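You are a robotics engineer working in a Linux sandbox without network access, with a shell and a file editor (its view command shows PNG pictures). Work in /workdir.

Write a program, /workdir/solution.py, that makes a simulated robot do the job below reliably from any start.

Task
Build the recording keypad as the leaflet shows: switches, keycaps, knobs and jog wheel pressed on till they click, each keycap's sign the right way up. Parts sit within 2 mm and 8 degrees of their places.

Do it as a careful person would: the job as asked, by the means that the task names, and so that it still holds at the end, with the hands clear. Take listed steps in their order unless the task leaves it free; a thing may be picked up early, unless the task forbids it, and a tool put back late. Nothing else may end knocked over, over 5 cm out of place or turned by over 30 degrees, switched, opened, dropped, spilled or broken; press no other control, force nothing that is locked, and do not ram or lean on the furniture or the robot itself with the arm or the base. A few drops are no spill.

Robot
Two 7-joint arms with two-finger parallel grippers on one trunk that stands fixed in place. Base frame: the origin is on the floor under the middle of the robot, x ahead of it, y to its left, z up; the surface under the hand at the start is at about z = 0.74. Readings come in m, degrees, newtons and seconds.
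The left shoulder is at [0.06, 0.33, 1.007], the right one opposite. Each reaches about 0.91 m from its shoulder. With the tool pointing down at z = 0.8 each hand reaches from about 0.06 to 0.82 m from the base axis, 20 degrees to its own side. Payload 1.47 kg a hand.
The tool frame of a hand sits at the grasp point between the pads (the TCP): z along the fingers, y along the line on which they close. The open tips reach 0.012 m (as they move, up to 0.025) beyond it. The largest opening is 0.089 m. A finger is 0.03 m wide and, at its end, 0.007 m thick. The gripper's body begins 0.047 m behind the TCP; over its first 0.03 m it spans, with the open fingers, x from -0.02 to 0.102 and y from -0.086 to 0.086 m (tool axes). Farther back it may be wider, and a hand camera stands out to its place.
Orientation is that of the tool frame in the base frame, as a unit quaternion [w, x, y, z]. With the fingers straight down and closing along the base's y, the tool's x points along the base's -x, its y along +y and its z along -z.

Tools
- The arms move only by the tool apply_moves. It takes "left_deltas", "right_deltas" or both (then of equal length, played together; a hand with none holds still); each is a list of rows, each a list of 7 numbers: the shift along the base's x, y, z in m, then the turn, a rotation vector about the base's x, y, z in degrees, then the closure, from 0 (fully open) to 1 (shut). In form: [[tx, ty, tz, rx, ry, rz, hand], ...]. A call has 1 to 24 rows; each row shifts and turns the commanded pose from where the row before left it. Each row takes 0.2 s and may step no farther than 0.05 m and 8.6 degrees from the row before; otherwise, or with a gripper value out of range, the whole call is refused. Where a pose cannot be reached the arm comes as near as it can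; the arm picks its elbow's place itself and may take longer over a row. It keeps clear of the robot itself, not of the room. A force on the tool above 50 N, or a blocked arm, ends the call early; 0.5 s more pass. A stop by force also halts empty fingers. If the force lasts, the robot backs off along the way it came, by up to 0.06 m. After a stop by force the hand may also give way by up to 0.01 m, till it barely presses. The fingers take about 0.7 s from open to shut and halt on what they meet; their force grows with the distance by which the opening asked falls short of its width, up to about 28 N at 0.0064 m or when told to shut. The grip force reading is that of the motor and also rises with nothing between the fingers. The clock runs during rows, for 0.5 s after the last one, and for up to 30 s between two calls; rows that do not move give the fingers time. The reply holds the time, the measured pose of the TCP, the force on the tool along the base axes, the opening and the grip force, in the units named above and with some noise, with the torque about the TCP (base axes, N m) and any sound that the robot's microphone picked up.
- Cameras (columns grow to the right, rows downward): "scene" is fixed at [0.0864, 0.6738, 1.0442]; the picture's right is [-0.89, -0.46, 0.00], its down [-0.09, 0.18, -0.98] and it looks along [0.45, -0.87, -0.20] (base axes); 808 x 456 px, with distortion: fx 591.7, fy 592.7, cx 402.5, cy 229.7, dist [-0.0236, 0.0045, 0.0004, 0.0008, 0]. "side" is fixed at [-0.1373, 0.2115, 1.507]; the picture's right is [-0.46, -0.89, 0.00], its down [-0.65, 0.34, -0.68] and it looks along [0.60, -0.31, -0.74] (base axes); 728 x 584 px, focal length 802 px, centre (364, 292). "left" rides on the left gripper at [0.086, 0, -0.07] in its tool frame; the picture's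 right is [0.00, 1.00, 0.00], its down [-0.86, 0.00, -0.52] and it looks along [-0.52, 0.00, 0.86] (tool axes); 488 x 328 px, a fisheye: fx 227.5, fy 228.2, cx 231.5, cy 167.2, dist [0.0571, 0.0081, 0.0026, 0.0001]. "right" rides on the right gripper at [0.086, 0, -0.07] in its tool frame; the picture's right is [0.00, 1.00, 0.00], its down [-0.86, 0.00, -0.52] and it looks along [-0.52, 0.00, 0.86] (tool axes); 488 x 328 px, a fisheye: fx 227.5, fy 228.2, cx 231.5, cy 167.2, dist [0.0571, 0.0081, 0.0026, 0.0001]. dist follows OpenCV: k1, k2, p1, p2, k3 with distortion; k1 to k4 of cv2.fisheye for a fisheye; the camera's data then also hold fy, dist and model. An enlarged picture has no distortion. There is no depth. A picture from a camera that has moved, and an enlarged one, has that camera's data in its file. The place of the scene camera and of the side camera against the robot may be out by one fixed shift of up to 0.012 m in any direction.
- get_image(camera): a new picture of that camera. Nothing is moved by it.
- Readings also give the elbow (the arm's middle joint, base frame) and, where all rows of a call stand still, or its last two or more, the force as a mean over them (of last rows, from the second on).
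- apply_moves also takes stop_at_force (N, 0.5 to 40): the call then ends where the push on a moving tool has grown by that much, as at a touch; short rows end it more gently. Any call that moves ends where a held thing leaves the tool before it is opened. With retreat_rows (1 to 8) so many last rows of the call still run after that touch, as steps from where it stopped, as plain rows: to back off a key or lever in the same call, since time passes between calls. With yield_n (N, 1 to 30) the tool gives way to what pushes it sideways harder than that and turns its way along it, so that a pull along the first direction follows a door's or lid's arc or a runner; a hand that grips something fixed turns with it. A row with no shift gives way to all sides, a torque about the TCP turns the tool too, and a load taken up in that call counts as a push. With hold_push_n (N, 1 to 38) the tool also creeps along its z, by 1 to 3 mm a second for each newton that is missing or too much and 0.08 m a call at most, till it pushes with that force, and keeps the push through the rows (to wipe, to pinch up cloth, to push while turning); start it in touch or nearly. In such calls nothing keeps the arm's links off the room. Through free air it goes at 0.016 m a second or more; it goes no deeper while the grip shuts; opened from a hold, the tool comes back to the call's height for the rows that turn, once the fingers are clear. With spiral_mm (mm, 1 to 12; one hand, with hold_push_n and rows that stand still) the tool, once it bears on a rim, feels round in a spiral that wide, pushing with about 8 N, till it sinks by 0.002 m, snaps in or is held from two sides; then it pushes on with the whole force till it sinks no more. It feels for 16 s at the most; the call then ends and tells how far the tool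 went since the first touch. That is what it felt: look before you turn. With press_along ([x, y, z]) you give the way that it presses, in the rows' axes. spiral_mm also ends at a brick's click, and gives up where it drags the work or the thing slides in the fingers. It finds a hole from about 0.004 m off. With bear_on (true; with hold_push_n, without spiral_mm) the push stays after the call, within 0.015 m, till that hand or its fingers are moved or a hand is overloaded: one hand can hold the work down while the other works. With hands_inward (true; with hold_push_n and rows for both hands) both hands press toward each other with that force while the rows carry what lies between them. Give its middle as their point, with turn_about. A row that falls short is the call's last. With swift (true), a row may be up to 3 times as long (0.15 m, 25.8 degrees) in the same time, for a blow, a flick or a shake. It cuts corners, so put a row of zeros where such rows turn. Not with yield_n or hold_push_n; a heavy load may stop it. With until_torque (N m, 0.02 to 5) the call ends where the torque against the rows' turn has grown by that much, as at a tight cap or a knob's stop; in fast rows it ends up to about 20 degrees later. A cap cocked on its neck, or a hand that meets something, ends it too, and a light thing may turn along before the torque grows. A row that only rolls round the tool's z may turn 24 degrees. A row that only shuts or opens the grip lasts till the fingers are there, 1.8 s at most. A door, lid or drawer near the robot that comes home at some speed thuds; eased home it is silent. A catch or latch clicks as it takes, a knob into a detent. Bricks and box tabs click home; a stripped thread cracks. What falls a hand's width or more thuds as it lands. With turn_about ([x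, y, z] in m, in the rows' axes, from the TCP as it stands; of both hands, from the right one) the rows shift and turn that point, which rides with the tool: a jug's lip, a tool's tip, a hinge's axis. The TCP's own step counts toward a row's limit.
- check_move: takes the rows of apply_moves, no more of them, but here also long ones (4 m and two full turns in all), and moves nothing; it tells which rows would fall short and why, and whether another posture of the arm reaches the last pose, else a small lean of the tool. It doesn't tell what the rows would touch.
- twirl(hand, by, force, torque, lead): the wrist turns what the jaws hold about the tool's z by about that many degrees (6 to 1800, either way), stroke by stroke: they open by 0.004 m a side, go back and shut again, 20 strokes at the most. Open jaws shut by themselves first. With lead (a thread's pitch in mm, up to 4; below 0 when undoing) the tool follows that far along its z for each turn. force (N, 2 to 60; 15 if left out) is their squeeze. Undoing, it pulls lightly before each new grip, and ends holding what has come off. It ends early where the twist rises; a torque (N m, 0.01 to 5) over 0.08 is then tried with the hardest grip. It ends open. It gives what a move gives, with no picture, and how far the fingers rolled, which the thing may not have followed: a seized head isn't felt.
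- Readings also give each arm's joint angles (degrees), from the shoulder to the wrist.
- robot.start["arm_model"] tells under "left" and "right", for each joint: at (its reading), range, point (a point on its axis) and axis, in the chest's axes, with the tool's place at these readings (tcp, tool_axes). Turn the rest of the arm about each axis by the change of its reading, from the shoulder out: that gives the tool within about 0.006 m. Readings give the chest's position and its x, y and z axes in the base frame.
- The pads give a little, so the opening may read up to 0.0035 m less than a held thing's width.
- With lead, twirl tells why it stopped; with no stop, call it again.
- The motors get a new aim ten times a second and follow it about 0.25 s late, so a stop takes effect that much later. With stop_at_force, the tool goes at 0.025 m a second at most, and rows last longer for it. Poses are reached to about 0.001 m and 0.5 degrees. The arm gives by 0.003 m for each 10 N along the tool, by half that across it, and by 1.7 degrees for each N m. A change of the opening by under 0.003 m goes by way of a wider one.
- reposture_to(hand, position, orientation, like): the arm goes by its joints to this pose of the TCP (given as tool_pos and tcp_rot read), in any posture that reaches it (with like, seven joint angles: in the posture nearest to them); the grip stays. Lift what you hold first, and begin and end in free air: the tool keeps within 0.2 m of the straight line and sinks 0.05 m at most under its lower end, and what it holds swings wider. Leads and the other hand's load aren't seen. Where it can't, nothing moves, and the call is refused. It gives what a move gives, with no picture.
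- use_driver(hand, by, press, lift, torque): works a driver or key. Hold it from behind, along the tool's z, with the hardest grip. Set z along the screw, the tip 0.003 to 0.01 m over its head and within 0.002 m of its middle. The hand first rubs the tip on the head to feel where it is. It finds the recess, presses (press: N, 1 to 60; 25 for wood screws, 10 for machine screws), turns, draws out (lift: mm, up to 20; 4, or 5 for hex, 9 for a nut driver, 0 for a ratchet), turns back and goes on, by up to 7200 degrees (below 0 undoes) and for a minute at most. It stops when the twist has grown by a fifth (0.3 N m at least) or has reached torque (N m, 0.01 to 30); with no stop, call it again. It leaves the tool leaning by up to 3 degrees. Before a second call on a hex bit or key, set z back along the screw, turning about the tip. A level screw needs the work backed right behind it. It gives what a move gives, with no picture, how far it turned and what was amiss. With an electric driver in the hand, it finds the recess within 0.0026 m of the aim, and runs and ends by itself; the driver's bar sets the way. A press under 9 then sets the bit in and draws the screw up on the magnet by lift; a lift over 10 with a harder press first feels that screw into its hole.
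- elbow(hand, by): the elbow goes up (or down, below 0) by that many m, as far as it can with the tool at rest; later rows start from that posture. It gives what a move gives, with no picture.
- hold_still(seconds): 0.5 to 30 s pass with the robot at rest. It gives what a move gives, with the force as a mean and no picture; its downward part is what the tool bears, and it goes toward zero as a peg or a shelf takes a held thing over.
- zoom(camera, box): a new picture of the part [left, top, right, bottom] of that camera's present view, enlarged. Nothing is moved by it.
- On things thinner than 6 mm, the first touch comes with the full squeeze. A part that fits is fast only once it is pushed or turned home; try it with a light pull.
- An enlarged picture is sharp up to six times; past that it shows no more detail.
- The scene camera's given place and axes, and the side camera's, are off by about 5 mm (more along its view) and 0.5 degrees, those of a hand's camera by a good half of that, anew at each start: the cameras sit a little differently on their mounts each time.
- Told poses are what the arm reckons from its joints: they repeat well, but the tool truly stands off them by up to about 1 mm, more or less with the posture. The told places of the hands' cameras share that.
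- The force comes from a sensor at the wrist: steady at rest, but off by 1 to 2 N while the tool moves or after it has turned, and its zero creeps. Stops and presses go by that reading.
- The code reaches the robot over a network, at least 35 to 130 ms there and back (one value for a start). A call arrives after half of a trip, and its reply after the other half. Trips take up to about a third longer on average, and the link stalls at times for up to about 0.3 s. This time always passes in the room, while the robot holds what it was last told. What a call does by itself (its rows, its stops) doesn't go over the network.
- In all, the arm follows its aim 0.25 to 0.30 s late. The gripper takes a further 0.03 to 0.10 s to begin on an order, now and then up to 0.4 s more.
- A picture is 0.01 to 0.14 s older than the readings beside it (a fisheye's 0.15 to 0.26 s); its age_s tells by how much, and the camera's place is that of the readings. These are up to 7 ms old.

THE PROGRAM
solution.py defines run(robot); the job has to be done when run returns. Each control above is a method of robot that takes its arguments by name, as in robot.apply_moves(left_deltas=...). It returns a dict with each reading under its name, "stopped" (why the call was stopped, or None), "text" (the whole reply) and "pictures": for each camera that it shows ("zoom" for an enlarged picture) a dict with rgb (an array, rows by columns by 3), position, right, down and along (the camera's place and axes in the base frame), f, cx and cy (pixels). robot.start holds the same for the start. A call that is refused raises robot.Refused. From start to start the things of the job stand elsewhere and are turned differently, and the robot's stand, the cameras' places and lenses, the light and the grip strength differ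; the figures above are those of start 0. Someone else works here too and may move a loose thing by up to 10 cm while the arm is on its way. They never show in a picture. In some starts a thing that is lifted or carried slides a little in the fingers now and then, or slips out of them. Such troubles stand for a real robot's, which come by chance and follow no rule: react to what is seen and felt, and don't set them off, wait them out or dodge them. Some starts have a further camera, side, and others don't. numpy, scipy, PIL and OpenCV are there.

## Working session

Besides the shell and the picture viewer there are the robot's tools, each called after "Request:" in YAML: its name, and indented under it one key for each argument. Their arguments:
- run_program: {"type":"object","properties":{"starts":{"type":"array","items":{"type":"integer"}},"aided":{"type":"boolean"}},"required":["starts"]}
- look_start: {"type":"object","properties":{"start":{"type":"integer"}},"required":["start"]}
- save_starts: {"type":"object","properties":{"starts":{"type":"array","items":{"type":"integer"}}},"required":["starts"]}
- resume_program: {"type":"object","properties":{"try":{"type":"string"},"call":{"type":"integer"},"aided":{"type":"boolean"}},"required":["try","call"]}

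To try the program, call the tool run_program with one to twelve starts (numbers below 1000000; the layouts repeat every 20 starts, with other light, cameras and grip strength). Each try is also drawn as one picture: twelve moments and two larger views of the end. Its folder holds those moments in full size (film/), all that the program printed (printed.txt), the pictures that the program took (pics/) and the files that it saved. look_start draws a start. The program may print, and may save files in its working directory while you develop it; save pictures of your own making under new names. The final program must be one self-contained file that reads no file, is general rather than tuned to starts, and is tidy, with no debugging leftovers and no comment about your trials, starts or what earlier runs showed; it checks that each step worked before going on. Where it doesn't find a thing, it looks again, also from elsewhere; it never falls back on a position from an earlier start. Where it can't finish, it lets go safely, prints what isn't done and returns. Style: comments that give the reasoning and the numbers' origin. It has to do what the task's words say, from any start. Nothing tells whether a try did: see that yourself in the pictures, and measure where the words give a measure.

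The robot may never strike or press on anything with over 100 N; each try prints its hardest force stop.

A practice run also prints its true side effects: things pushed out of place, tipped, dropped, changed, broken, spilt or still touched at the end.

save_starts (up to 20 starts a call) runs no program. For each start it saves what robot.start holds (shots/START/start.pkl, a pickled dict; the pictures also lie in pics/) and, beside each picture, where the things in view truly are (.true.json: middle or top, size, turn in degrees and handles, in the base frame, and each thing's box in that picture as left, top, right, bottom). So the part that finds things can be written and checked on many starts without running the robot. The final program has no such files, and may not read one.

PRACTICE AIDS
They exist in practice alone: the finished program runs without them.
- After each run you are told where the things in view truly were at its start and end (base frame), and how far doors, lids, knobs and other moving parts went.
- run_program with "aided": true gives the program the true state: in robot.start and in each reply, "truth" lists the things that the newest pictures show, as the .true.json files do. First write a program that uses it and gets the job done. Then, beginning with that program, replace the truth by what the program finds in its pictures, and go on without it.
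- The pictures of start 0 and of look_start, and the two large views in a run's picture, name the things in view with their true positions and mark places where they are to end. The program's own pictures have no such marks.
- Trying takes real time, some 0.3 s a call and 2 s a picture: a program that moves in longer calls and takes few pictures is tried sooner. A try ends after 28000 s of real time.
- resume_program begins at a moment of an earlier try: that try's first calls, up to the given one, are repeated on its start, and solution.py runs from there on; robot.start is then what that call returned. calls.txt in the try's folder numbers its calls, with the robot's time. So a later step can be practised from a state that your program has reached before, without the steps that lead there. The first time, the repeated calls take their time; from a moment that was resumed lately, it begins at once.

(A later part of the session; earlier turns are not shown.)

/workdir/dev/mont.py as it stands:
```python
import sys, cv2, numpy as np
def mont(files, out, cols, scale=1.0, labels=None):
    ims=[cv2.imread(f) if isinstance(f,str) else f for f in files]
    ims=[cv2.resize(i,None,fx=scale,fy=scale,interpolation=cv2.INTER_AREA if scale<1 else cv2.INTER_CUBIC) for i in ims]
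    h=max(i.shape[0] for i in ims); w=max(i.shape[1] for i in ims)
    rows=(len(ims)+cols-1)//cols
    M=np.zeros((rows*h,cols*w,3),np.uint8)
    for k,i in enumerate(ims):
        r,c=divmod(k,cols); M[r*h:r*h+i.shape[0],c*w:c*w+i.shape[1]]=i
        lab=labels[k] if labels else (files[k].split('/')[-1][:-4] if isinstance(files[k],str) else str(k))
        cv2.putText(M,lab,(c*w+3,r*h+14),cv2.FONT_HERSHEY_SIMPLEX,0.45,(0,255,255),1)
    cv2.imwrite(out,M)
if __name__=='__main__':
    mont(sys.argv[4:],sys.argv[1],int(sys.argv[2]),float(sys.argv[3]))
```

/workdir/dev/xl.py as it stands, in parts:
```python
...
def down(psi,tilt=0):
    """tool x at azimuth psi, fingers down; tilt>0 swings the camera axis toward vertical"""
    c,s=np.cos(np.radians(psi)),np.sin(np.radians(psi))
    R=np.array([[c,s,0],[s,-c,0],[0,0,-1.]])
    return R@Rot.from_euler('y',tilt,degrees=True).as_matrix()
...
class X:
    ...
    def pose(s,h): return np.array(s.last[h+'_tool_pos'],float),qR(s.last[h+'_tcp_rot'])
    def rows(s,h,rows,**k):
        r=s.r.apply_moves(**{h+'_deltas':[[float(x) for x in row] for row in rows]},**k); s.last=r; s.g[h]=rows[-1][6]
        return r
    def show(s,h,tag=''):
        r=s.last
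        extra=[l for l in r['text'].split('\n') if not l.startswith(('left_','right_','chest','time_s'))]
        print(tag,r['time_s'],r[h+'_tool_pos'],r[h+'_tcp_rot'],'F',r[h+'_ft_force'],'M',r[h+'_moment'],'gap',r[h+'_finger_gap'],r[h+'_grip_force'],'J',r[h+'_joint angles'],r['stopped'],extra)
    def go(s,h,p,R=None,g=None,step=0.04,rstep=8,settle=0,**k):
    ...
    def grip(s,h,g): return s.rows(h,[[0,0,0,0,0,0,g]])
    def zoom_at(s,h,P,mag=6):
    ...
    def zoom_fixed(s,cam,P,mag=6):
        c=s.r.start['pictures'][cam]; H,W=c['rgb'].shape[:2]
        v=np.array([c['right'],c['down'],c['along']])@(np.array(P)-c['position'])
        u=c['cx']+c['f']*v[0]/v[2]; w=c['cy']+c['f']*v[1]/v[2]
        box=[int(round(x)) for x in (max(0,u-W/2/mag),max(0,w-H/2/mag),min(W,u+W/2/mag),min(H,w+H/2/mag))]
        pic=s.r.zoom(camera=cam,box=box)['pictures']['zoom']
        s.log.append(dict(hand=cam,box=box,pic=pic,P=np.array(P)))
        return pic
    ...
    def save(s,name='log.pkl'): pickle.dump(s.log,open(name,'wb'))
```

```bash
cd /workdir; cat >> dev/xl.py <<'E'
def gcmd(gap): return 1-gap/0.0888
def casept(c,yaw,u,v):
    a=np.radians(yaw); return np.array([c[0]+(u*np.cos(a)-v*np.sin(a))*1e-3,c[1]+(u*np.sin(a)+v*np.cos(a))*1e-3])
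def brief(x,h,tag=''):
    r=x.last
    extra=[l for l in r['text'].split('\n') if not l.startswith(('left_','right_','chest','time_s','left joints','right joints'))]
    print(tag,r['time_s'],r[h+'_tool_pos'],'F',r[h+'_ft_force'],'M',r[h+'_moment'],'gap',r[h+'_finger_gap'],r[h+'_grip_force'],r['stopped'],extra)
def fine(x,h,p,R):
    for i in range(2): x.go(h,p,R,settle=2)
E
cat > solution.py <<'E'
import sys,os
sys.path.insert(0,'/workdir/dev')
from xl import *
def run(robot):
    x=X(robot); h='left'
    x.go('right',[0.30,-0.45,1.05],down(180))
    x.go(h,[0.33,0.17,0.85],down(265),g=gcmd(0.028),settle=2); x.show(h)
    x.go(h,[0.33,0.17,0.775],down(265),settle=2); brief(x,h)
    for i in range(3):
        x.rows(h,[[0,0,0,0,0,0,x.g[h]]]*2); brief(x,h,'still')
    x.rows(h,[[0,0,-0.001,0,0,0,x.g[h]]]*20,stop_at_force=3); brief(x,h,'touch')
    x.rows(h,[[0,0,0,0,0,0,x.g[h]]]*2); brief(x,h,'still')
    for i in range(3):
        x.rows(h,[[0,0,-0.0005,0,0,0,x.g[h]]]+[[0,0,0,0,0,0,x.g[h]]]*2); brief(x,h,'step')
    x.go(h,[0.33,0.17,0.82]); 
    P=np.array([0.303,0.083,0.749])
    x.go(h,[P[0],P[1],0.81],down(265),settle=2); brief(x,h)
    x.zoom_at(h,P,6)
    fine(x,h,[P[0],P[1],0.775],down(265)); brief(x,h)
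    x.zoom_at(h,P,5)
    x.grip(h,1); brief(x,h,'shut')
    x.zoom_at(h,P,5)
    x.go(h,[P[0],P[1],0.83],settle=2); brief(x,h,'lift')
    x.zoom_at(h,x.pose(h)[0]-[0,0,0.025],5)
    x.go(h,[0.22,0.40,1.06],down(297),settle=2); x.show(h)
    x.zoom_fixed('scene',x.pose(h)[0]-[0,0,0.025],6)
    x.go(h,[0.22,0.40,1.06],down(207),settle=2); x.show(h)
    x.zoom_fixed('scene',x.pose(h)[0]-[0,0,0.025],6)
    H=casept((0.32596,-0.03362),-178.66,-72,-46)
    x.go(h,[*H,0.90],down(181.34),settle=2)
    fine(x,h,[*H,0.803],down(181.34)); x.show(h)
    x.zoom_at(h,[*H,0.77],5); x.zoom_at(h,[*H,0.77],2.5)
    for i in range(24):
        r=x.rows(h,[[0,0,-0.001,0,0,0,1]]+[[0,0,0,0,0,0,1]]*2); brief(x,h,'step')
        if r[h+'_ft_force'][2]>30: break
    x.zoom_at(h,[*H,0.77],5)
    x.grip(h,gcmd(0.024)); brief(x,h,'open')
    x.go(h,[*H,0.83],settle=2); x.zoom_at(h,[*H,0.77],6)
    x.save()
E
```

```text
(no output)
```

Request:
run_program:
  starts: [0]

```text
start 0: the program ran to its end; ended at 72 s after 58 calls; force stops 0; side effects: none; picture: runs/005_start0/film.png
truly, at the start (base frame, m): keypad case middle [0.326, -0.034, 0.757], turned -179.0 degrees; key switch middle [0.26, 0.135, 0.749], turned 103.0 degrees; key switch middle [0.303, 0.083, 0.749], turned -5.0 degrees; key switch middle [0.369, 0.069, 0.749], turned -148.0 degrees; key switch middle [0.387, 0.115, 0.754], turned -90.0 degrees; key switch middle [0.544, 0.171, 0.749], turned 171.0 degrees; key switch middle [0.437, 0.175, 0.754], turned -90.0 degrees; key switch middle [0.437, 0.145, 0.754], turned -90.0 degrees; key switch middle [0.534, 0.024, 0.749], turned -116.0 degrees; blue keycap middle [0.503, -0.183, 0.745], turned -66.0 degrees; black keycap middle [0.465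, -0.396, 0.745], turned 80.0 degrees; green keycap middle [0.545, -0.304, 0.745], turned -117.0 degrees; red keycap middle [0.464, -0.09, 0.745], turned 11.0 degrees; orange keycap middle [0.431, -0.324, 0.745], turned 29.0 degrees; purple keycap middle [0.337, -0.149, 0.745], turned -179.0 degrees; yellow keycap middle [0.494, -0.231, 0.745], turned -94.0 degrees
truly, at the end (base frame, m): keypad case middle [0.326, -0.034, 0.757], turned -179.0 degrees; key switch middle [0.26, 0.135, 0.749], turned 103.0 degrees; key switch middle [0.327, 0.156, 0.749], turned -15.0 degrees; key switch middle [0.369, 0.069, 0.749], turned -148.0 degrees; key switch middle [0.387, 0.115, 0.754], turned -90.0 degrees; key switch middle [0.544, 0.171, 0.749], turned 171.0 degrees; key switch middle [0.437, 0.175, 0.754], turned -90.0 degrees; key switch middle [0.437, 0.145, 0.754], turned -90.0 degrees; key switch middle [0.534, 0.024, 0.749], turned -116.0 degrees; blue keycap middle [0.503, -0.183, 0.745], turned -66.0 degrees; black keycap middle [0.465, -0.396, 0.745], turned 80.0 degrees; green keycap middle [0.545, -0.304, 0.745], turned -117.0 degrees; red keycap middle [0.464, -0.09, 0.745], turned 11.0 degrees; orange keycap middle [0.431, -0.324, 0.745], turned 29.0 degrees; purple keycap middle [0.337, -0.149, 0.745], turned -179.0 degrees; yellow keycap middle [0.494, -0.231, 0.745], turned -94.0 degrees
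7, 0.8006] F [1.9, 1.2, 0.0] M [-0.19, 0.29, 0.0] gap 0.0 23.3 None []
step 43.4 [0.3975, 0.0136, 0.8007] F [1.6, 1.1, -0.2] M [-0.17, 0.25, 0.0] gap 0.0 23.5 None []
step 44.6 [0.3974, 0.0136, 0.7998] F [2.0, 1.1, -0.3] M [-0.17, 0.31, 0.0] gap 0.0 22.7 None []
step 45.9 [0.3971, 0.0137, 0.7987] F [1.9, 1.3, -0.3] M [-0.19, 0.29, 0.0] gap 0.0 23.4 None []
step 47.1 [0.3973, 0.0137, 0.7978] F [1.9, 1.2, -0.2] M [-0.19, 0.28, 0.0] gap 0.0 23.0 None []
step 48.3 [0.3974, 0.0137, 0.7967] F [1.9, 1.2, 0.1] M [-0.19, 0.28, 0.0] gap 0.0 22.5 None []
step 49.5 [0.3971, 0.0139, 0.7955] F [1.8, 1.2, -0.3] M [-0.19, 0.28, 0.01] gap 0.0 22.2 None []
step 50.7 [0.397, 0.0137, 0.7947] F [1.9, 1.0, -0.1] M [-0.15, 0.28, 0.01] gap 0.0 22.3 None []
step 51.9 [0.3973, 0.0138, 0.7935] F [2.0, 1.2, -0.2] M [-0.18, 0.31, 0.01] gap 0.0 22.9 None []
step 53.2 [0.3972, 0.0138, 0.7928] F [1.9, 0.9, -0.4] M [-0.14, 0.29, 0.0] gap 0.0 23.1 None []
step 54.4 [0.3971, 0.0139, 0.7917] F [1.9, 1.3, -0.2] M [-0.21, 0.29, 0.0] gap 0.0 22.7 None []
step 55.6 [0.3973, 0.0138, 0.7906] F [1.9, 1.4, -0.4] M [-0.21, 0.29, 0.0] gap 0.0 22.1 None []
step 56.8 [0.3973, 0.0138, 0.7896] F [1.8, 1.4, -0.3] M [-0.22, 0.28, 0.01] gap 0.0 22.3 None []
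step 58.0 [0.3972, 0.014, 0.7885] F [2.0, 1.3, -0.3] M [-0.2, 0.3, 0.0] gap 0.0 22.5 None []
step 59.3 [0.397, 0.0139, 0.7875] F [1.7, 1.2, -0.3] M [-0.19, 0.26, 0.0] gap 0.0 22.9 None []
step 60.5 [0.3974, 0.0138, 0.7867] F [1.9, 1.2, -0.3] M [-0.19, 0.29, 0.0] gap 0.0 22.8 None []
step 61.7 [0.3974, 0.0136, 0.7864] F [1.6, 1.1, 1.8] M [-0.17, 0.24, 0.01] gap 0.0 22.5 None []
step 62.9 [0.3974, 0.0136, 0.7864] F [0.5, 2.5, 5.0] M [-0.18, 0.28, 0.0] gap 0.0 21.7 None []
step 64.1 [0.3974, 0.0136, 0.7864] F [-0.4, 2.8, 7.3] M [-0.11, 0.29, 0.01] gap 0.0 22.0 None []
step 65.4 [0.3974, 0.0136, 0.7864] F [-1.1, 3.7, 9.8] M [-0.1, 0.35, 0.0] gap 0.0 22.4 None []
step 66.6 [0.3975, 0.0136, 0.7864] F [-2.3, 4.3, 12.2] M [-0.06, 0.3, 0.0] gap 0.0 21.6 None []
step 67.8 [0.3975, 0.0136, 0.7864] F [-2.8, 5.1, 14.3] M [-0.05, 0.36, 0.0] gap 0.0 22.6 None []
step 69.0 [0.3975, 0.0136, 0.7864] F [-3.9, 6.1, 17.0] M [-0.06, 0.36, -0.01] gap 0.0 21.9 None []
zoom left [184, 173, 281, 271] 1052.3 238.7 -26.7 (488, 488, 3) 4.63 times; it has an f, cx and cy of its own
open 70.5 [0.3979, 0.0135, 0.787] F [2.7, 2.3, 1.9] M [-0.2, 0.24, 0.01] gap 0.0237 0.1 None []
zoom left [189, 143, 270, 225] 1326.9 255.9 142.1 (488, 488, 3) 5.83 times; it has an f, cx and cy of its own
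```

```bash
cd /workdir; cut -c1-260 runs/005_start0/printed.txt | grep -v '^zoom' | head -24; python3 - <<'E'
import sys; sys.path.insert(0,'dev')
from mont import *
import glob
f=sorted(glob.glob('runs/005_start0/pics/*zoom.png'))
print(len(f))
mont(f,'view/a.png',4,0.55)
E
```

```text
 6.0 [0.3294, 0.1698, 0.8499] [-0.001, -0.674, 0.738, 0.001] F [-1.7, -1.1, 0.3] M [0.17, -0.25, 0.0] gap 0.0278 0.1 J [29.4, -19.4, 1.3, 157.6, 0.7, 41.9, -65.0] None ["left joints allow a turn about the tool's z of: [160.0, -290.0]"]
 7.5 [0.3297, 0.1695, 0.7749] F [-1.7, -1.1, 0.1] M [0.18, -0.25, 0.0] gap 0.0278 0.1 None []
still 8.5 [0.3298, 0.1696, 0.775] F [-1.7, -1.1, 0.3] M [0.17, -0.25, 0.0] gap 0.0278 0.1 None []
still 9.5 [0.3298, 0.1696, 0.775] F [-1.9, -1.2, 0.4] M [0.18, -0.29, 0.0] gap 0.0278 0.0 None []
still 10.5 [0.3298, 0.1696, 0.775] F [-1.9, -1.1, 0.3] M [0.17, -0.28, 0.0] gap 0.0278 0.1 None []
touch 13.6 [0.3312, 0.1696, 0.7651] F [0.3, -0.1, 0.2] M [0.0, 0.01, 0.0] gap 0.0278 0.1 stopped in row 12 (left hand): the force on the tool changed by as much as was asked; the commanded pose now lies on the row's line, as far along as the tool got ["stopped
still 14.6 [0.331, 0.1697, 0.7651] F [0.0, -0.1, 0.0] M [0.01, -0.01, 0.0] gap 0.0278 0.1 None []
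step 15.8 [0.331, 0.1697, 0.7651] F [-0.1, 0.1, -0.1] M [0.0, -0.01, 0.0] gap 0.0278 0.2 None []
step 17.1 [0.3311, 0.1696, 0.7651] F [-0.7, 0.5, 2.5] M [0.04, 0.02, -0.01] gap 0.0281 0.2 None []
step 18.3 [0.3311, 0.1696, 0.7651] F [-0.8, 0.4, 2.6] M [0.05, 0.0, 0.01] gap 0.0281 0.3 None []
 21.1 [0.3032, 0.0832, 0.8101] F [0.2, 0.1, 0.1] M [-0.01, 0.03, 0.0] gap 0.0278 0.1 None []
 23.6 [0.3031, 0.0831, 0.7745] F [-0.1, 0.2, 0.0] M [-0.03, -0.01, 0.0] gap 0.0278 0.1 None []
shut 24.7 [0.3031, 0.083, 0.7745] F [0.0, 0.3, 0.0] M [-0.04, 0.0, 0.0] gap 0.0 22.6 None []
lift 26.3 [0.3031, 0.083, 0.83] F [-0.2, 0.0, 0.1] M [0.0, -0.02, 0.0] gap 0.0 22.9 None []
 29.6 [0.2194, 0.3997, 1.06] [-0.001, 0.852, -0.523, 0.0] F [-0.7, -0.4, -0.4] M [0.06, -0.1, 0.0] gap 0.0 23.0 J [9.8, -66.0, -15.5, 144.7, -14.4, 100.1, -62.3] None ["left joints allow a turn about the tool's z of: [220.0, -360.0]"]
 33.1 [0.2199, 0.3999, 1.06] [0.001, -0.234, 0.972, 0.002] F [1.1, 0.7, -0.2] M [-0.11, 0.16, 0.0] gap 0.0 23.1 J [42.8, -77.4, -25.2, 142.5, -26.8, 111.3, -126.3] None ["left joints allow a turn about the tool's z of: [130.0, -360.0]"]
 39.5 [0.3972, 0.0137, 0.8026] [-0.001, -0.013, 1.0, 0.0] F [2.1, 1.1, -0.6] M [-0.18, 0.31, 0.0] gap 0.0 22.8 J [79.0, 17.1, -35.9, 129.3, 16.5, 37.9, -147.3] None ["left joints allow a turn about the tool's z of: [30.0, -350.0]"]
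step 41.0 [0.3974, 0.0137, 0.8022] F [2.0, 1.2, -0.9] M [-0.18, 0.3, 0.0] gap 0.0 22.3 None []
step 42.2 [0.3975, 0.0137, 0.8006] F [1.9, 1.2, 0.0] M [-0.19, 0.29, 0.0] gap 0.0 23.3 None []
step 43.4 [0.3975, 0.0136, 0.8007] F [1.6, 1.1, -0.2] M [-0.17, 0.25, 0.0] gap 0.0 23.5 None []
step 44.6 [0.3974, 0.0136, 0.7998] F [2.0, 1.1, -0.3] M [-0.17, 0.31, 0.0] gap 0.0 22.7 None []
step 45.9 [0.3971, 0.0137, 0.7987] F [1.9, 1.3, -0.3] M [-0.19, 0.29, 0.0] gap 0.0 23.4 None []
step 47.1 [0.3973, 0.0137, 0.7978] F [1.9, 1.2, -0.2] M [-0.19, 0.28, 0.0] gap 0.0 23.0 None []
step 48.3 [0.3974, 0.0137, 0.7967] F [1.9, 1.2, 0.1] M [-0.19, 0.28, 0.0] gap 0.0 22.5 None []
10
```

View /workdir/view/a.png

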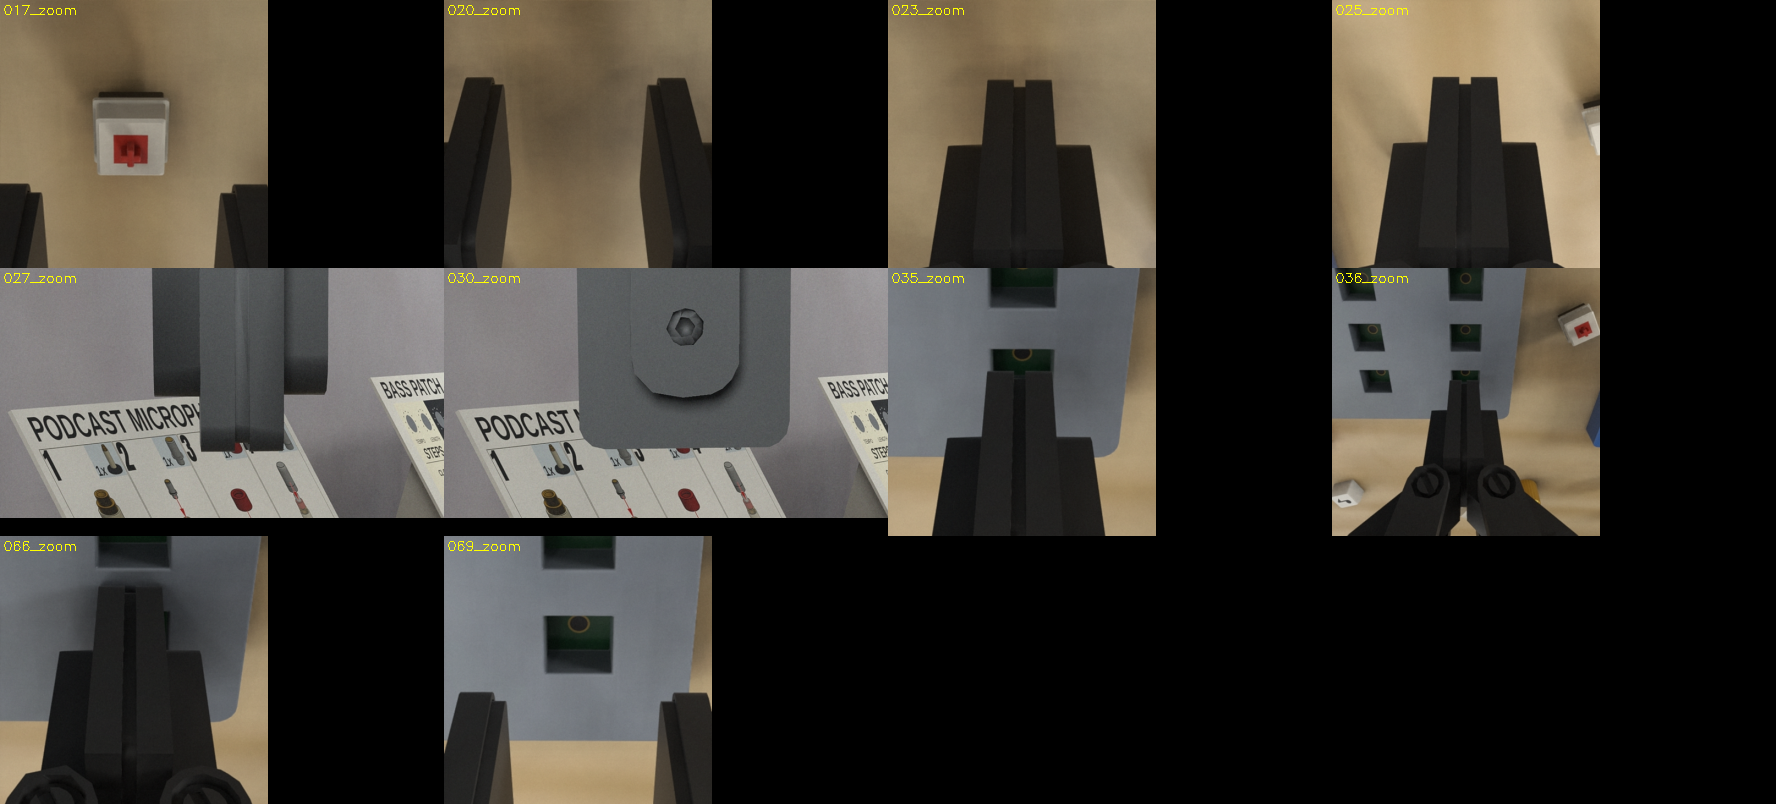

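```bash
cd /workdir
cat > solution.py <<'E'
import sys,os
sys.path.insert(0,'/workdir/dev')
from xl import *
def find(x,h,name,near):
    r=x.r.get_image(camera=h)
    c=[t for t in r['truth'] if t['name']==name]
    return min(c,key=lambda t:np.linalg.norm(np.array(t['centre'][:2])-near[:2]))
def run(robot):
    x=X(robot); h='left'
    x.go('right',[0.30,-0.45,1.05],down(180))
    x.go(h,[0.303,0.083,0.85],down(265),g=gcmd(0.028),settle=2)
    x.go(h,[0.303,0.083,0.776],down(265),settle=2)
    x.go(h,[0.303,0.083,0.83],down(265),settle=2)
    P=np.array([0.260,0.135,0.749]); psi=283
    x.go(h,[P[0],P[1],0.81],down(psi),settle=2); brief(x,h)
    fine(x,h,[P[0],P[1],0.775],down(psi)); brief(x,h)
    x.zoom_at(h,P,5)
    x.grip(h,1); brief(x,h,'shut')
    x.zoom_at(h,P,5)
    x.go(h,[P[0],P[1],0.83],settle=2); brief(x,h,'lift')
    x.zoom_at(h,x.pose(h)[0]-[0,0,0.025],5)
    x.go(h,[0.22,0.40,1.06],down(297),settle=2); x.show(h)
    x.zoom_fixed('scene',x.pose(h)[0]-[0,0,0.025],6)
    H=casept((0.32596,-0.03362),-178.66,-72,-46)
    x.go(h,[*H,0.90],down(181.34),settle=2)
    fine(x,h,[*H,0.803],down(181.34)); x.show(h)
    x.zoom_at(h,[*H,0.77],5); x.zoom_at(h,[*H,0.77],2.5)
    for i in range(28):
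        r=x.rows(h,[[0,0,-0.001,0,0,0,1]]+[[0,0,0,0,0,0,1]]*2); brief(x,h,'step')
        if r[h+'_ft_force'][2]>30 or 'lick' in r['text']: break
    x.zoom_at(h,[*H,0.77],5)
    x.grip(h,gcmd(0.024)); brief(x,h,'open')
    x.go(h,[*H,0.83],settle=2); x.zoom_at(h,[*H,0.77],6)
    # keycap
    P=np.array([0.464,-0.09,0.745]); psi=191
    x.grip(h,gcmd(0.030))
    x.go(h,[P[0],P[1],0.82],down(psi),settle=2); brief(x,h)
    fine(x,h,[P[0],P[1],0.768],down(psi)); brief(x,h)
    x.zoom_at(h,P,5)
    x.grip(h,1); brief(x,h,'shut')
    x.go(h,[P[0],P[1],0.83],settle=2); brief(x,h,'lift')
    x.zoom_at(h,x.pose(h)[0]-[0,0,0.025],5)
    x.go(h,[0.22,0.40,1.06],down(297),settle=2); x.show(h)
    x.zoom_fixed('scene',x.pose(h)[0]-[0,0,0.025],6)
    x.go(h,[0.22,0.40,1.06],down(297,-60),settle=2); x.show(h)
    x.zoom_fixed('scene',x.pose(h)[0]+x.pose(h)[1][:,2]*0.025,6)
    x.go(h,[0.22,0.40,1.06],down(297),settle=2)
    x.go(h,[*H,0.90],down(181.34),settle=2)
    fine(x,h,[*H,0.803],down(181.34)); x.show(h)
    x.zoom_at(h,[*H,0.77],5)
    for i in range(28):
        r=x.rows(h,[[0,0,-0.001,0,0,0,1]]+[[0,0,0,0,0,0,1]]*2); brief(x,h,'step')
        if r[h+'_ft_force'][2]>30 or 'lick' in r['text']: break
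    x.zoom_at(h,[*H,0.77],5)
    x.grip(h,gcmd(0.026)); brief(x,h,'open')
    x.go(h,[*H,0.83],settle=2); x.zoom_at(h,[*H,0.77],6)
    x.zoom_fixed('scene',[*H,0.77],8)
    x.save()
E
```

```text
(no output)
```

Request:
run_program:
  starts: [0]

```text
start 0: the program ran to its end; ended at 124 s after 100 calls; force stops 0; side effects: none; picture: runs/006_start0/film.png
truly, at the start (base frame, m): keypad case middle [0.326, -0.034, 0.757], turned -179.0 degrees; key switch middle [0.26, 0.135, 0.749], turned 103.0 degrees; key switch middle [0.303, 0.083, 0.749], turned -5.0 degrees; key switch middle [0.369, 0.069, 0.749], turned -148.0 degrees; key switch middle [0.387, 0.115, 0.754], turned -90.0 degrees; key switch middle [0.544, 0.171, 0.749], turned 171.0 degrees; key switch middle [0.437, 0.175, 0.754], turned -90.0 degrees; key switch middle [0.437, 0.145, 0.754], turned -90.0 degrees; key switch middle [0.534, 0.024, 0.749], turned -116.0 degrees; blue keycap middle [0.503, -0.183, 0.745], turned -66.0 degrees; black keycap middle [0.465, -0.396, 0.745], turned 80.0 degrees; green keycap middle [0.545, -0.304, 0.745], turned -117.0 degrees; red keycap middle [0.464, -0.09, 0.745], turned 11.0 degrees; orange keycap middle [0.431, -0.324, 0.745], turned 29.0 degrees; purple keycap middle [0.337, -0.149, 0.745], turned -179.0 degrees; yellow keycap middle [0.494, -0.231, 0.745], turned -94.0 degrees
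truly, at the end (base frame, m): keypad case middle [0.326, -0.034, 0.757], turned -179.0 degrees; key switch middle [0.281, 0.377, 0.748], turned 120.0 degrees; key switch middle [0.303, 0.083, 0.749], turned -5.0 degrees; key switch middle [0.383, 0.055, 0.748], turned 162.0 degrees; key switch middle [0.387, 0.115, 0.754], turned -90.0 degrees; key switch middle [0.544, 0.171, 0.749], turned 171.0 degrees; key switch middle [0.437, 0.175, 0.754], turned -90.0 degrees; key switch middle [0.437, 0.145, 0.754], turned -90.0 degrees; key switch middle [0.534, 0.024, 0.749], turned -116.0 degrees; blue keycap middle [0.503, -0.183, 0.745], turned -66.0 degrees; black keycap middle [0.465, -0.396, 0.745], turned 80.0 degrees; green keycap middle [0.545, -0.304, 0.745], turned -117.0 degrees; red keycap middle [0.398, 0.013, 0.767], turned 2.0 degrees; orange keycap middle [0.431, -0.324, 0.745], turned 29.0 degrees; purple keycap middle [0.337, -0.149, 0.745], turned -179.0 degrees; yellow keycap middle [0.494, -0.231, 0.745], turned -94.0 degrees
 0.0137, 0.7965] F [-0.1, -0.2, 0.1] M [0.04, -0.01, 0.0] gap 0.0178 27.8 None []
step 96.3 [0.3969, 0.0139, 0.7958] F [0.0, -0.2, -0.1] M [0.02, 0.01, 0.0] gap 0.0178 27.9 None []
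step 97.5 [0.3968, 0.0138, 0.7946] F [0.0, -0.1, 0.0] M [0.01, 0.0, 0.0] gap 0.0178 27.9 None []
step 98.7 [0.3969, 0.0138, 0.7937] F [-0.2, 0.1, -0.1] M [-0.01, -0.03, 0.0] gap 0.0178 27.8 None []
step 99.9 [0.3969, 0.0139, 0.7928] F [0.1, 0.0, 0.2] M [0.0, 0.01, 0.0] gap 0.0178 28.0 None []
step 101.1 [0.3966, 0.0138, 0.7917] F [0.1, -0.1, 0.0] M [0.01, 0.02, 0.0] gap 0.0178 28.3 None []
step 102.3 [0.3969, 0.0136, 0.7909] F [-0.2, 0.0, 0.1] M [-0.01, -0.03, 0.0] gap 0.0178 27.2 None []
step 103.6 [0.3969, 0.0137, 0.79] F [0.3, -0.2, 0.6] M [0.01, 0.03, 0.01] gap 0.0178 27.9 None []
step 104.8 [0.3969, 0.0137, 0.79] F [-0.5, 0.7, 2.7] M [-0.03, 0.03, 0.0] gap 0.0178 27.9 None []
step 106.0 [0.397, 0.0136, 0.7899] F [-1.3, 1.0, 5.1] M [0.03, 0.07, -0.02] gap 0.0178 28.4 None []
step 107.2 [0.3971, 0.0134, 0.7899] F [-0.2, 2.0, 6.8] M [0.05, 0.12, -0.02] gap 0.0178 27.9 None []
step 108.6 [0.3972, 0.0134, 0.7899] F [-1.7, 1.1, 8.3] M [0.01, 0.1, -0.01] gap 0.0178 27.4 None []
step 109.8 [0.3972, 0.0133, 0.7899] F [-0.9, 2.4, 10.6] M [0.02, 0.14, -0.01] gap 0.0178 27.8 None []
step 111.0 [0.3972, 0.0132, 0.7899] F [-1.8, 2.8, 12.9] M [0.09, 0.15, -0.01] gap 0.0178 27.7 None []
step 112.2 [0.3973, 0.0132, 0.7899] F [-2.8, 3.7, 15.1] M [0.08, 0.14, -0.02] gap 0.0178 28.2 None []
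step 113.4 [0.3975, 0.0129, 0.7898] F [-3.4, 4.4, 17.5] M [0.1, 0.18, -0.02] gap 0.0178 27.7 None []
step 114.7 [0.3976, 0.0128, 0.7898] F [-4.2, 5.0, 19.8] M [0.14, 0.2, -0.02] gap 0.0178 28.0 None []
step 115.9 [0.3976, 0.0127, 0.7898] F [-5.2, 5.9, 22.3] M [0.14, 0.18, -0.01] gap 0.0178 27.1 None []
step 117.1 [0.3978, 0.0125, 0.7898] F [-6.0, 6.7, 24.4] M [0.15, 0.21, -0.01] gap 0.0178 28.1 None []
step 118.3 [0.3978, 0.0125, 0.7898] F [-5.7, 5.7, 25.9] M [0.19, 0.21, 0.0] gap 0.0178 27.6 None []
step 119.6 [0.3979, 0.0124, 0.7898] F [-6.6, 6.2, 28.1] M [0.23, 0.21, 0.0] gap 0.0178 28.5 None []
step 120.8 [0.398, 0.0125, 0.7901] F [-7.3, 7.0, 30.2] M [0.24, 0.23, 0.01] gap 0.0178 28.0 None []
zoom left [186, 167, 283, 265] 1062.1 228.4 1.0 (488, 488, 3) 4.67 times; it has an f, cx and cy of its own
open 122.5 [0.3978, 0.0126, 0.79] F [-0.3, -0.2, 0.0] M [0.04, -0.04, 0.0] gap 0.0255 0.0 None []
zoom left [189, 150, 270, 232] 1321.1 256.2 100.4 (488, 488, 3) 5.81 times; it has an f, cx and cy of its own
```

```bash
cd /workdir; cut -c1-230 runs/006_start0/printed.txt | grep -v '^zoom' | head -42; python3 - <<'E'
import sys; sys.path.insert(0,'dev')
from mont import *
import glob
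f=sorted(glob.glob('runs/006_start0/pics/*zoom.png'))
print(len(f))
ims=[cv2.imread(x) for x in f]
ims=[i[:,160:648] if i.shape[1]>500 else i for i in ims]
mont(ims,'view/a.png',6,0.65,labels=[x[-12:-9] for x in f])
E
```

```text
 10.5 [0.26, 0.1347, 0.81] F [-2.0, -1.4, 0.2] M [0.22, -0.3, 0.0] gap 0.0278 0.0 None []
 12.9 [0.2599, 0.1352, 0.7758] F [-2.1, -1.2, 0.3] M [0.19, -0.31, 0.0] gap 0.0278 0.0 None []
shut 14.3 [0.2599, 0.1352, 0.7757] F [-2.3, -1.4, 0.4] M [0.21, -0.35, 0.0] gap 0.0141 27.3 None []
lift 15.8 [0.2598, 0.1351, 0.8296] F [-2.2, -1.3, 0.0] M [0.2, -0.33, -0.01] gap 0.0141 27.4 None []
 18.7 [0.2205, 0.4, 1.0604] [0.0, 0.852, -0.523, -0.002] F [-2.3, -1.3, 0.0] M [0.19, -0.35, 0.0] gap 0.0141 28.0 J [13.5, -66.4, -16.9, 144.3, -15.9, 100.9, -59.6] None ["left joints allow a turn about the tool's z of: [220.0, -3
 25.2 [0.3965, 0.0141, 0.8038] [0.0, -0.01, 1.0, -0.001] F [0.2, 0.3, 0.1] M [-0.03, 0.03, 0.0] gap 0.0 22.3 J [59.8, 14.1, -16.6, 130.0, 6.8, 36.7, -140.6] None ["left joints allow a turn about the tool's z of: [40.0, -350.0]"]
step 26.6 [0.3965, 0.0143, 0.8028] F [0.0, 0.4, 0.0] M [-0.05, 0.0, 0.0] gap 0.0 22.5 None []
step 27.8 [0.3964, 0.0141, 0.8018] F [-0.2, 0.1, 0.2] M [-0.02, -0.03, 0.0] gap 0.0 22.5 None []
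step 29.0 [0.3965, 0.0141, 0.8007] F [0.0, -0.2, 0.1] M [0.03, 0.0, 0.0] gap 0.0 22.8 None []
step 30.2 [0.3963, 0.014, 0.7999] F [0.0, -0.1, 0.5] M [0.01, 0.01, 0.0] gap 0.0 22.8 None []
step 31.4 [0.3965, 0.0142, 0.7989] F [0.0, 0.2, 0.3] M [-0.03, 0.0, 0.0] gap 0.0 22.2 None []
step 32.7 [0.3963, 0.014, 0.7977] F [-0.1, -0.1, 0.0] M [0.01, -0.02, 0.0] gap 0.0 22.4 None []
step 33.9 [0.3965, 0.0141, 0.7966] F [0.1, 0.0, 0.2] M [0.0, 0.02, -0.01] gap 0.0 22.3 None []
step 35.1 [0.3963, 0.0141, 0.7957] F [0.2, -0.1, 0.2] M [0.02, 0.04, 0.0] gap 0.0 22.7 None []
step 36.3 [0.3964, 0.0141, 0.7947] F [0.0, 0.0, 0.1] M [0.0, 0.01, 0.0] gap 0.0 22.4 None []
step 37.5 [0.3962, 0.0142, 0.7936] F [0.0, -0.1, -0.2] M [0.02, 0.0, 0.0] gap 0.0 22.8 None []
step 38.8 [0.3965, 0.0139, 0.7926] F [0.2, 0.0, 0.1] M [0.0, 0.04, 0.0] gap 0.0 22.8 None []
step 40.0 [0.3964, 0.0143, 0.7914] F [0.1, 0.2, -0.1] M [-0.03, 0.02, 0.0] gap 0.0 22.5 None []
step 41.2 [0.3964, 0.014, 0.7907] F [-0.4, 0.0, 0.3] M [0.0, -0.05, 0.01] gap 0.0 22.3 None []
step 42.4 [0.3966, 0.0141, 0.7898] F [-0.2, 0.1, 0.4] M [-0.02, -0.02, 0.0] gap 0.0 23.1 None []
step 43.6 [0.3965, 0.0142, 0.7885] F [-0.1, 0.1, 0.1] M [-0.01, -0.01, 0.0] gap 0.0 22.9 None []
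step 44.9 [0.3966, 0.0142, 0.7873] F [-0.3, 0.0, 0.3] M [0.0, -0.03, 0.0] gap 0.0 22.5 None []
step 46.1 [0.3965, 0.0142, 0.7867] F [0.0, 0.1, 0.0] M [0.0, 0.0, 0.01] gap 0.0 22.8 None []
step 47.3 [0.3967, 0.0141, 0.7865] F [-0.1, 0.1, 2.1] M [0.01, 0.0, 0.01] gap 0.0 21.8 None []
step 48.6 [0.3967, 0.0141, 0.7865] F [-1.2, 0.9, 5.1] M [0.07, 0.03, -0.01] gap 0.0 21.4 None []
step 49.8 [0.3967, 0.0141, 0.7865] F [-2.1, 1.7, 7.4] M [0.08, 0.03, 0.0] gap 0.0 22.2 None []
step 51.0 [0.3967, 0.0141, 0.7865] F [-2.7, 2.5, 9.9] M [0.09, 0.08, 0.01] gap 0.0 22.1 None []
step 52.2 [0.3967, 0.014, 0.7865] F [-3.7, 3.5, 11.7] M [0.09, 0.06, 0.0] gap 0.0 21.5 None []
step 53.4 [0.3967, 0.014, 0.7865] F [-4.4, 4.1, 13.8] M [0.13, 0.1, -0.01] gap 0.0 21.6 None []
step 54.7 [0.3967, 0.014, 0.7865] F [-5.6, 5.0, 16.2] M [0.12, 0.05, -0.02] gap 0.0 22.0 None []
step 55.9 [0.3967, 0.014, 0.7865] F [-6.2, 5.8, 18.5] M [0.13, 0.11, -0.01] gap 0.0 21.9 None []
step 57.2 [0.3967, 0.014, 0.7865] F [-7.1, 6.5, 20.5] M [0.17, 0.08, -0.01] gap 0.0 21.9 None []
step 58.4 [0.3967, 0.014, 0.7865] F [-7.6, 7.2, 22.9] M [0.19, 0.16, -0.02] gap 0.0 22.0 None []
step 59.7 [0.3968, 0.0139, 0.7865] F [-8.5, 7.9, 25.2] M [0.22, 0.16, -0.02] gap 0.0 21.9 None []
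open 61.6 [0.3975, 0.013, 0.7872] F [-0.3, -1.4, 2.3] M [0.01, -0.01, 0.0] gap 0.0237 0.0 None []
 65.9 [0.4636, -0.0897, 0.82] F [-0.3, 0.0, -0.2] M [0.0, -0.03, 0.0] gap 0.03 0.1 None []
 68.6 [0.4638, -0.0902, 0.7681] F [-0.2, 0.0, 0.0] M [0.0, -0.02, 0.0] gap 0.03 0.1 None []
shut 69.7 [0.4638, -0.0903, 0.7681] F [-0.3, -0.1, -0.1] M [0.02, -0.05, 0.0] gap 0.0178 27.9 None []
lift 71.1 [0.4639, -0.0895, 0.8302] F [-0.4, -0.1, 0.0] M [0.02, -0.06, 0.0] gap 0.0178 28.2 None []
 75.2 [0.2186, 0.3991, 1.0592] [0.001, 0.852, -0.523, -0.002] F [-2.3, -1.5, -0.2] M [0.24, -0.34, 0.0] gap 0.0178 27.8 J [22.4, -69.5, -20.1, 144.1, -19.3, 103.6, -52.7] None ["left joints allow a turn about the tool's z of: [220
 78.0 [0.2212, 0.3997, 1.0607] [-0.26, 0.739, -0.453, -0.425] F [-2.4, -1.6, 0.5] M [0.06, -0.21, -0.37] gap 0.0178 27.9 J [22.8, -33.2, 5.2, 143.3, -33.1, 118.4, -39.9] None ["left joints allow a turn about the tool's z of: [200.
 87.6 [0.3968, 0.0137, 0.8026] [0.001, -0.015, 1.0, 0.0] F [0.0, -0.2, 0.0] M [0.03, 0.01, 0.0] gap 0.0178 28.1 J [74.6, 16.1, -31.4, 129.7, 13.7, 37.3, -145.0] None ["left joints allow a turn about the tool's z of: [30.0, -350.0]
16
```

View /workdir/view/a.png

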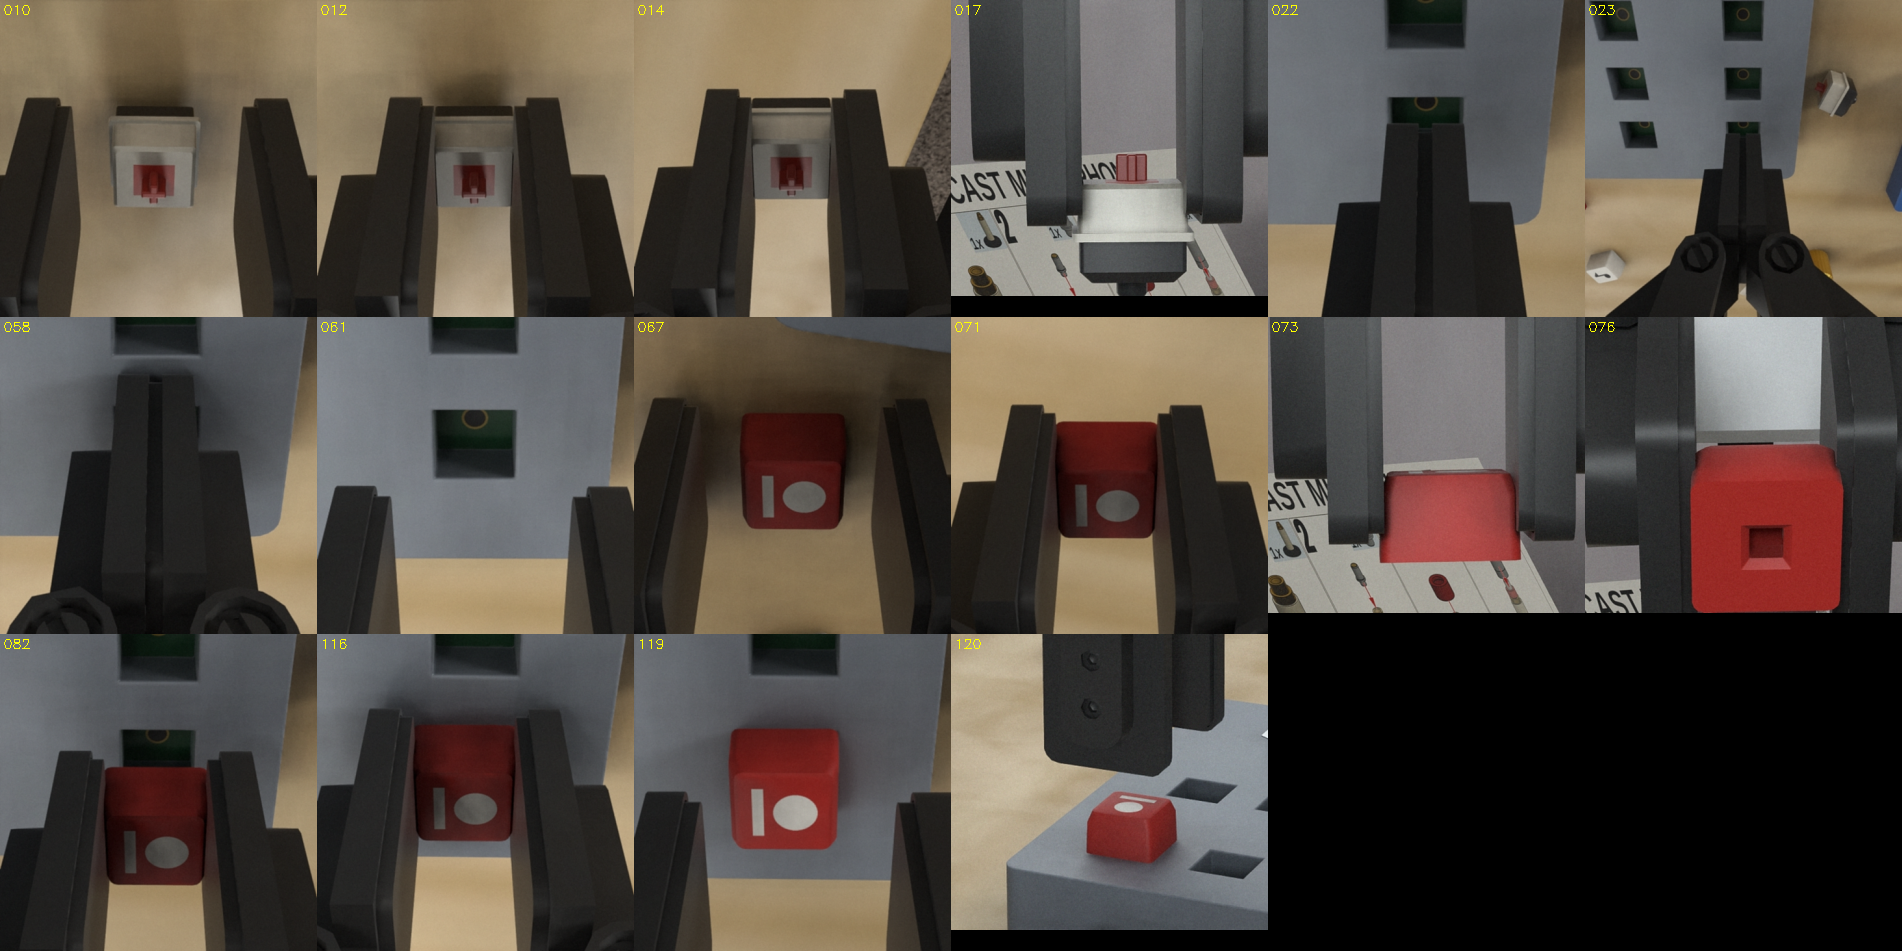

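```bash
cd /workdir
cat > solution.py <<'E'
import sys,os
sys.path.insert(0,'/workdir/dev')
from xl import *
def pick(x,h,P,z,psi,gap):
    x.go(h,[P[0],P[1],0.83],down(psi),g=gcmd(gap),settle=2)
    fine(x,h,[P[0],P[1],z],down(psi))
    x.zoom_at(h,P,5 if gap<0.04 else 3.5)
    x.grip(h,1); brief(x,h,'shut')
    x.go(h,[P[0],P[1],0.83],settle=2); brief(x,h,'lift')
def press(x,h,H,z,psi,gap):
    x.go(h,[*H,0.83],down(psi),settle=2); brief(x,h,'over')
    fine(x,h,[*H,z],down(psi)); x.show(h)
    x.zoom_at(h,[*H,z-0.025],5 if gap<0.04 else 3.5)
    for i in range(30):
        r=x.rows(h,[[0,0,-0.001,0,0,0,1]]+[[0,0,0,0,0,0,1]]*2); brief(x,h,'step')
        if r[h+'_ft_force'][2]>35 or 'lick' in r['text'] or r[h+'_finger_gap']<0.002: break
    for i in range(3):
        r=x.rows(h,[[0,0,-0.001,0,0,0,1]]+[[0,0,0,0,0,0,1]]*2); brief(x,h,'more')
    x.go(h,x.pose(h)[0]+[0,0,0.008]*np.array(1)); brief(x,h,'ease')
    x.grip(h,gcmd(gap)); brief(x,h,'open')
    x.go(h,[*H,0.84],settle=2); x.zoom_at(h,[*H,0.77],5)
    x.zoom_fixed('scene',[*H,0.77],8)
def run(robot):
    t0=time.time()
    x=X(robot); h='left'
    x.go('right',[0.30,-0.45,1.05],down(180))
    C=((0.32596,-0.03362),-178.66)
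    pick(x,h,[0.437,0.145,0.754],0.781,180,0.026)
    H=casept(*C,-72,-46)
    press(x,h,H,0.799,181.34,0.022)
    pick(x,h,[0.464,-0.09,0.745],0.768,191,0.03)
    press(x,h,H,0.803,181.34,0.026)
    x.go(h,[0.518,0.068,0.83],down(180),settle=2); x.zoom_at(h,[0.518,0.068,0.75],6)
    pick(x,h,[0.518,0.068,0.75],0.770,180,0.036)
    x.go(h,[0.518,0.068,0.83],down(180),settle=2)
    x.zoom_fixed('scene',[0.518,0.068,0.81],8)
    press(x,h,casept(*C,-68,47),0.807,181.34,0.028)
    print('real',time.time()-t0)
    x.save()
E
```

```text
(no output)
```

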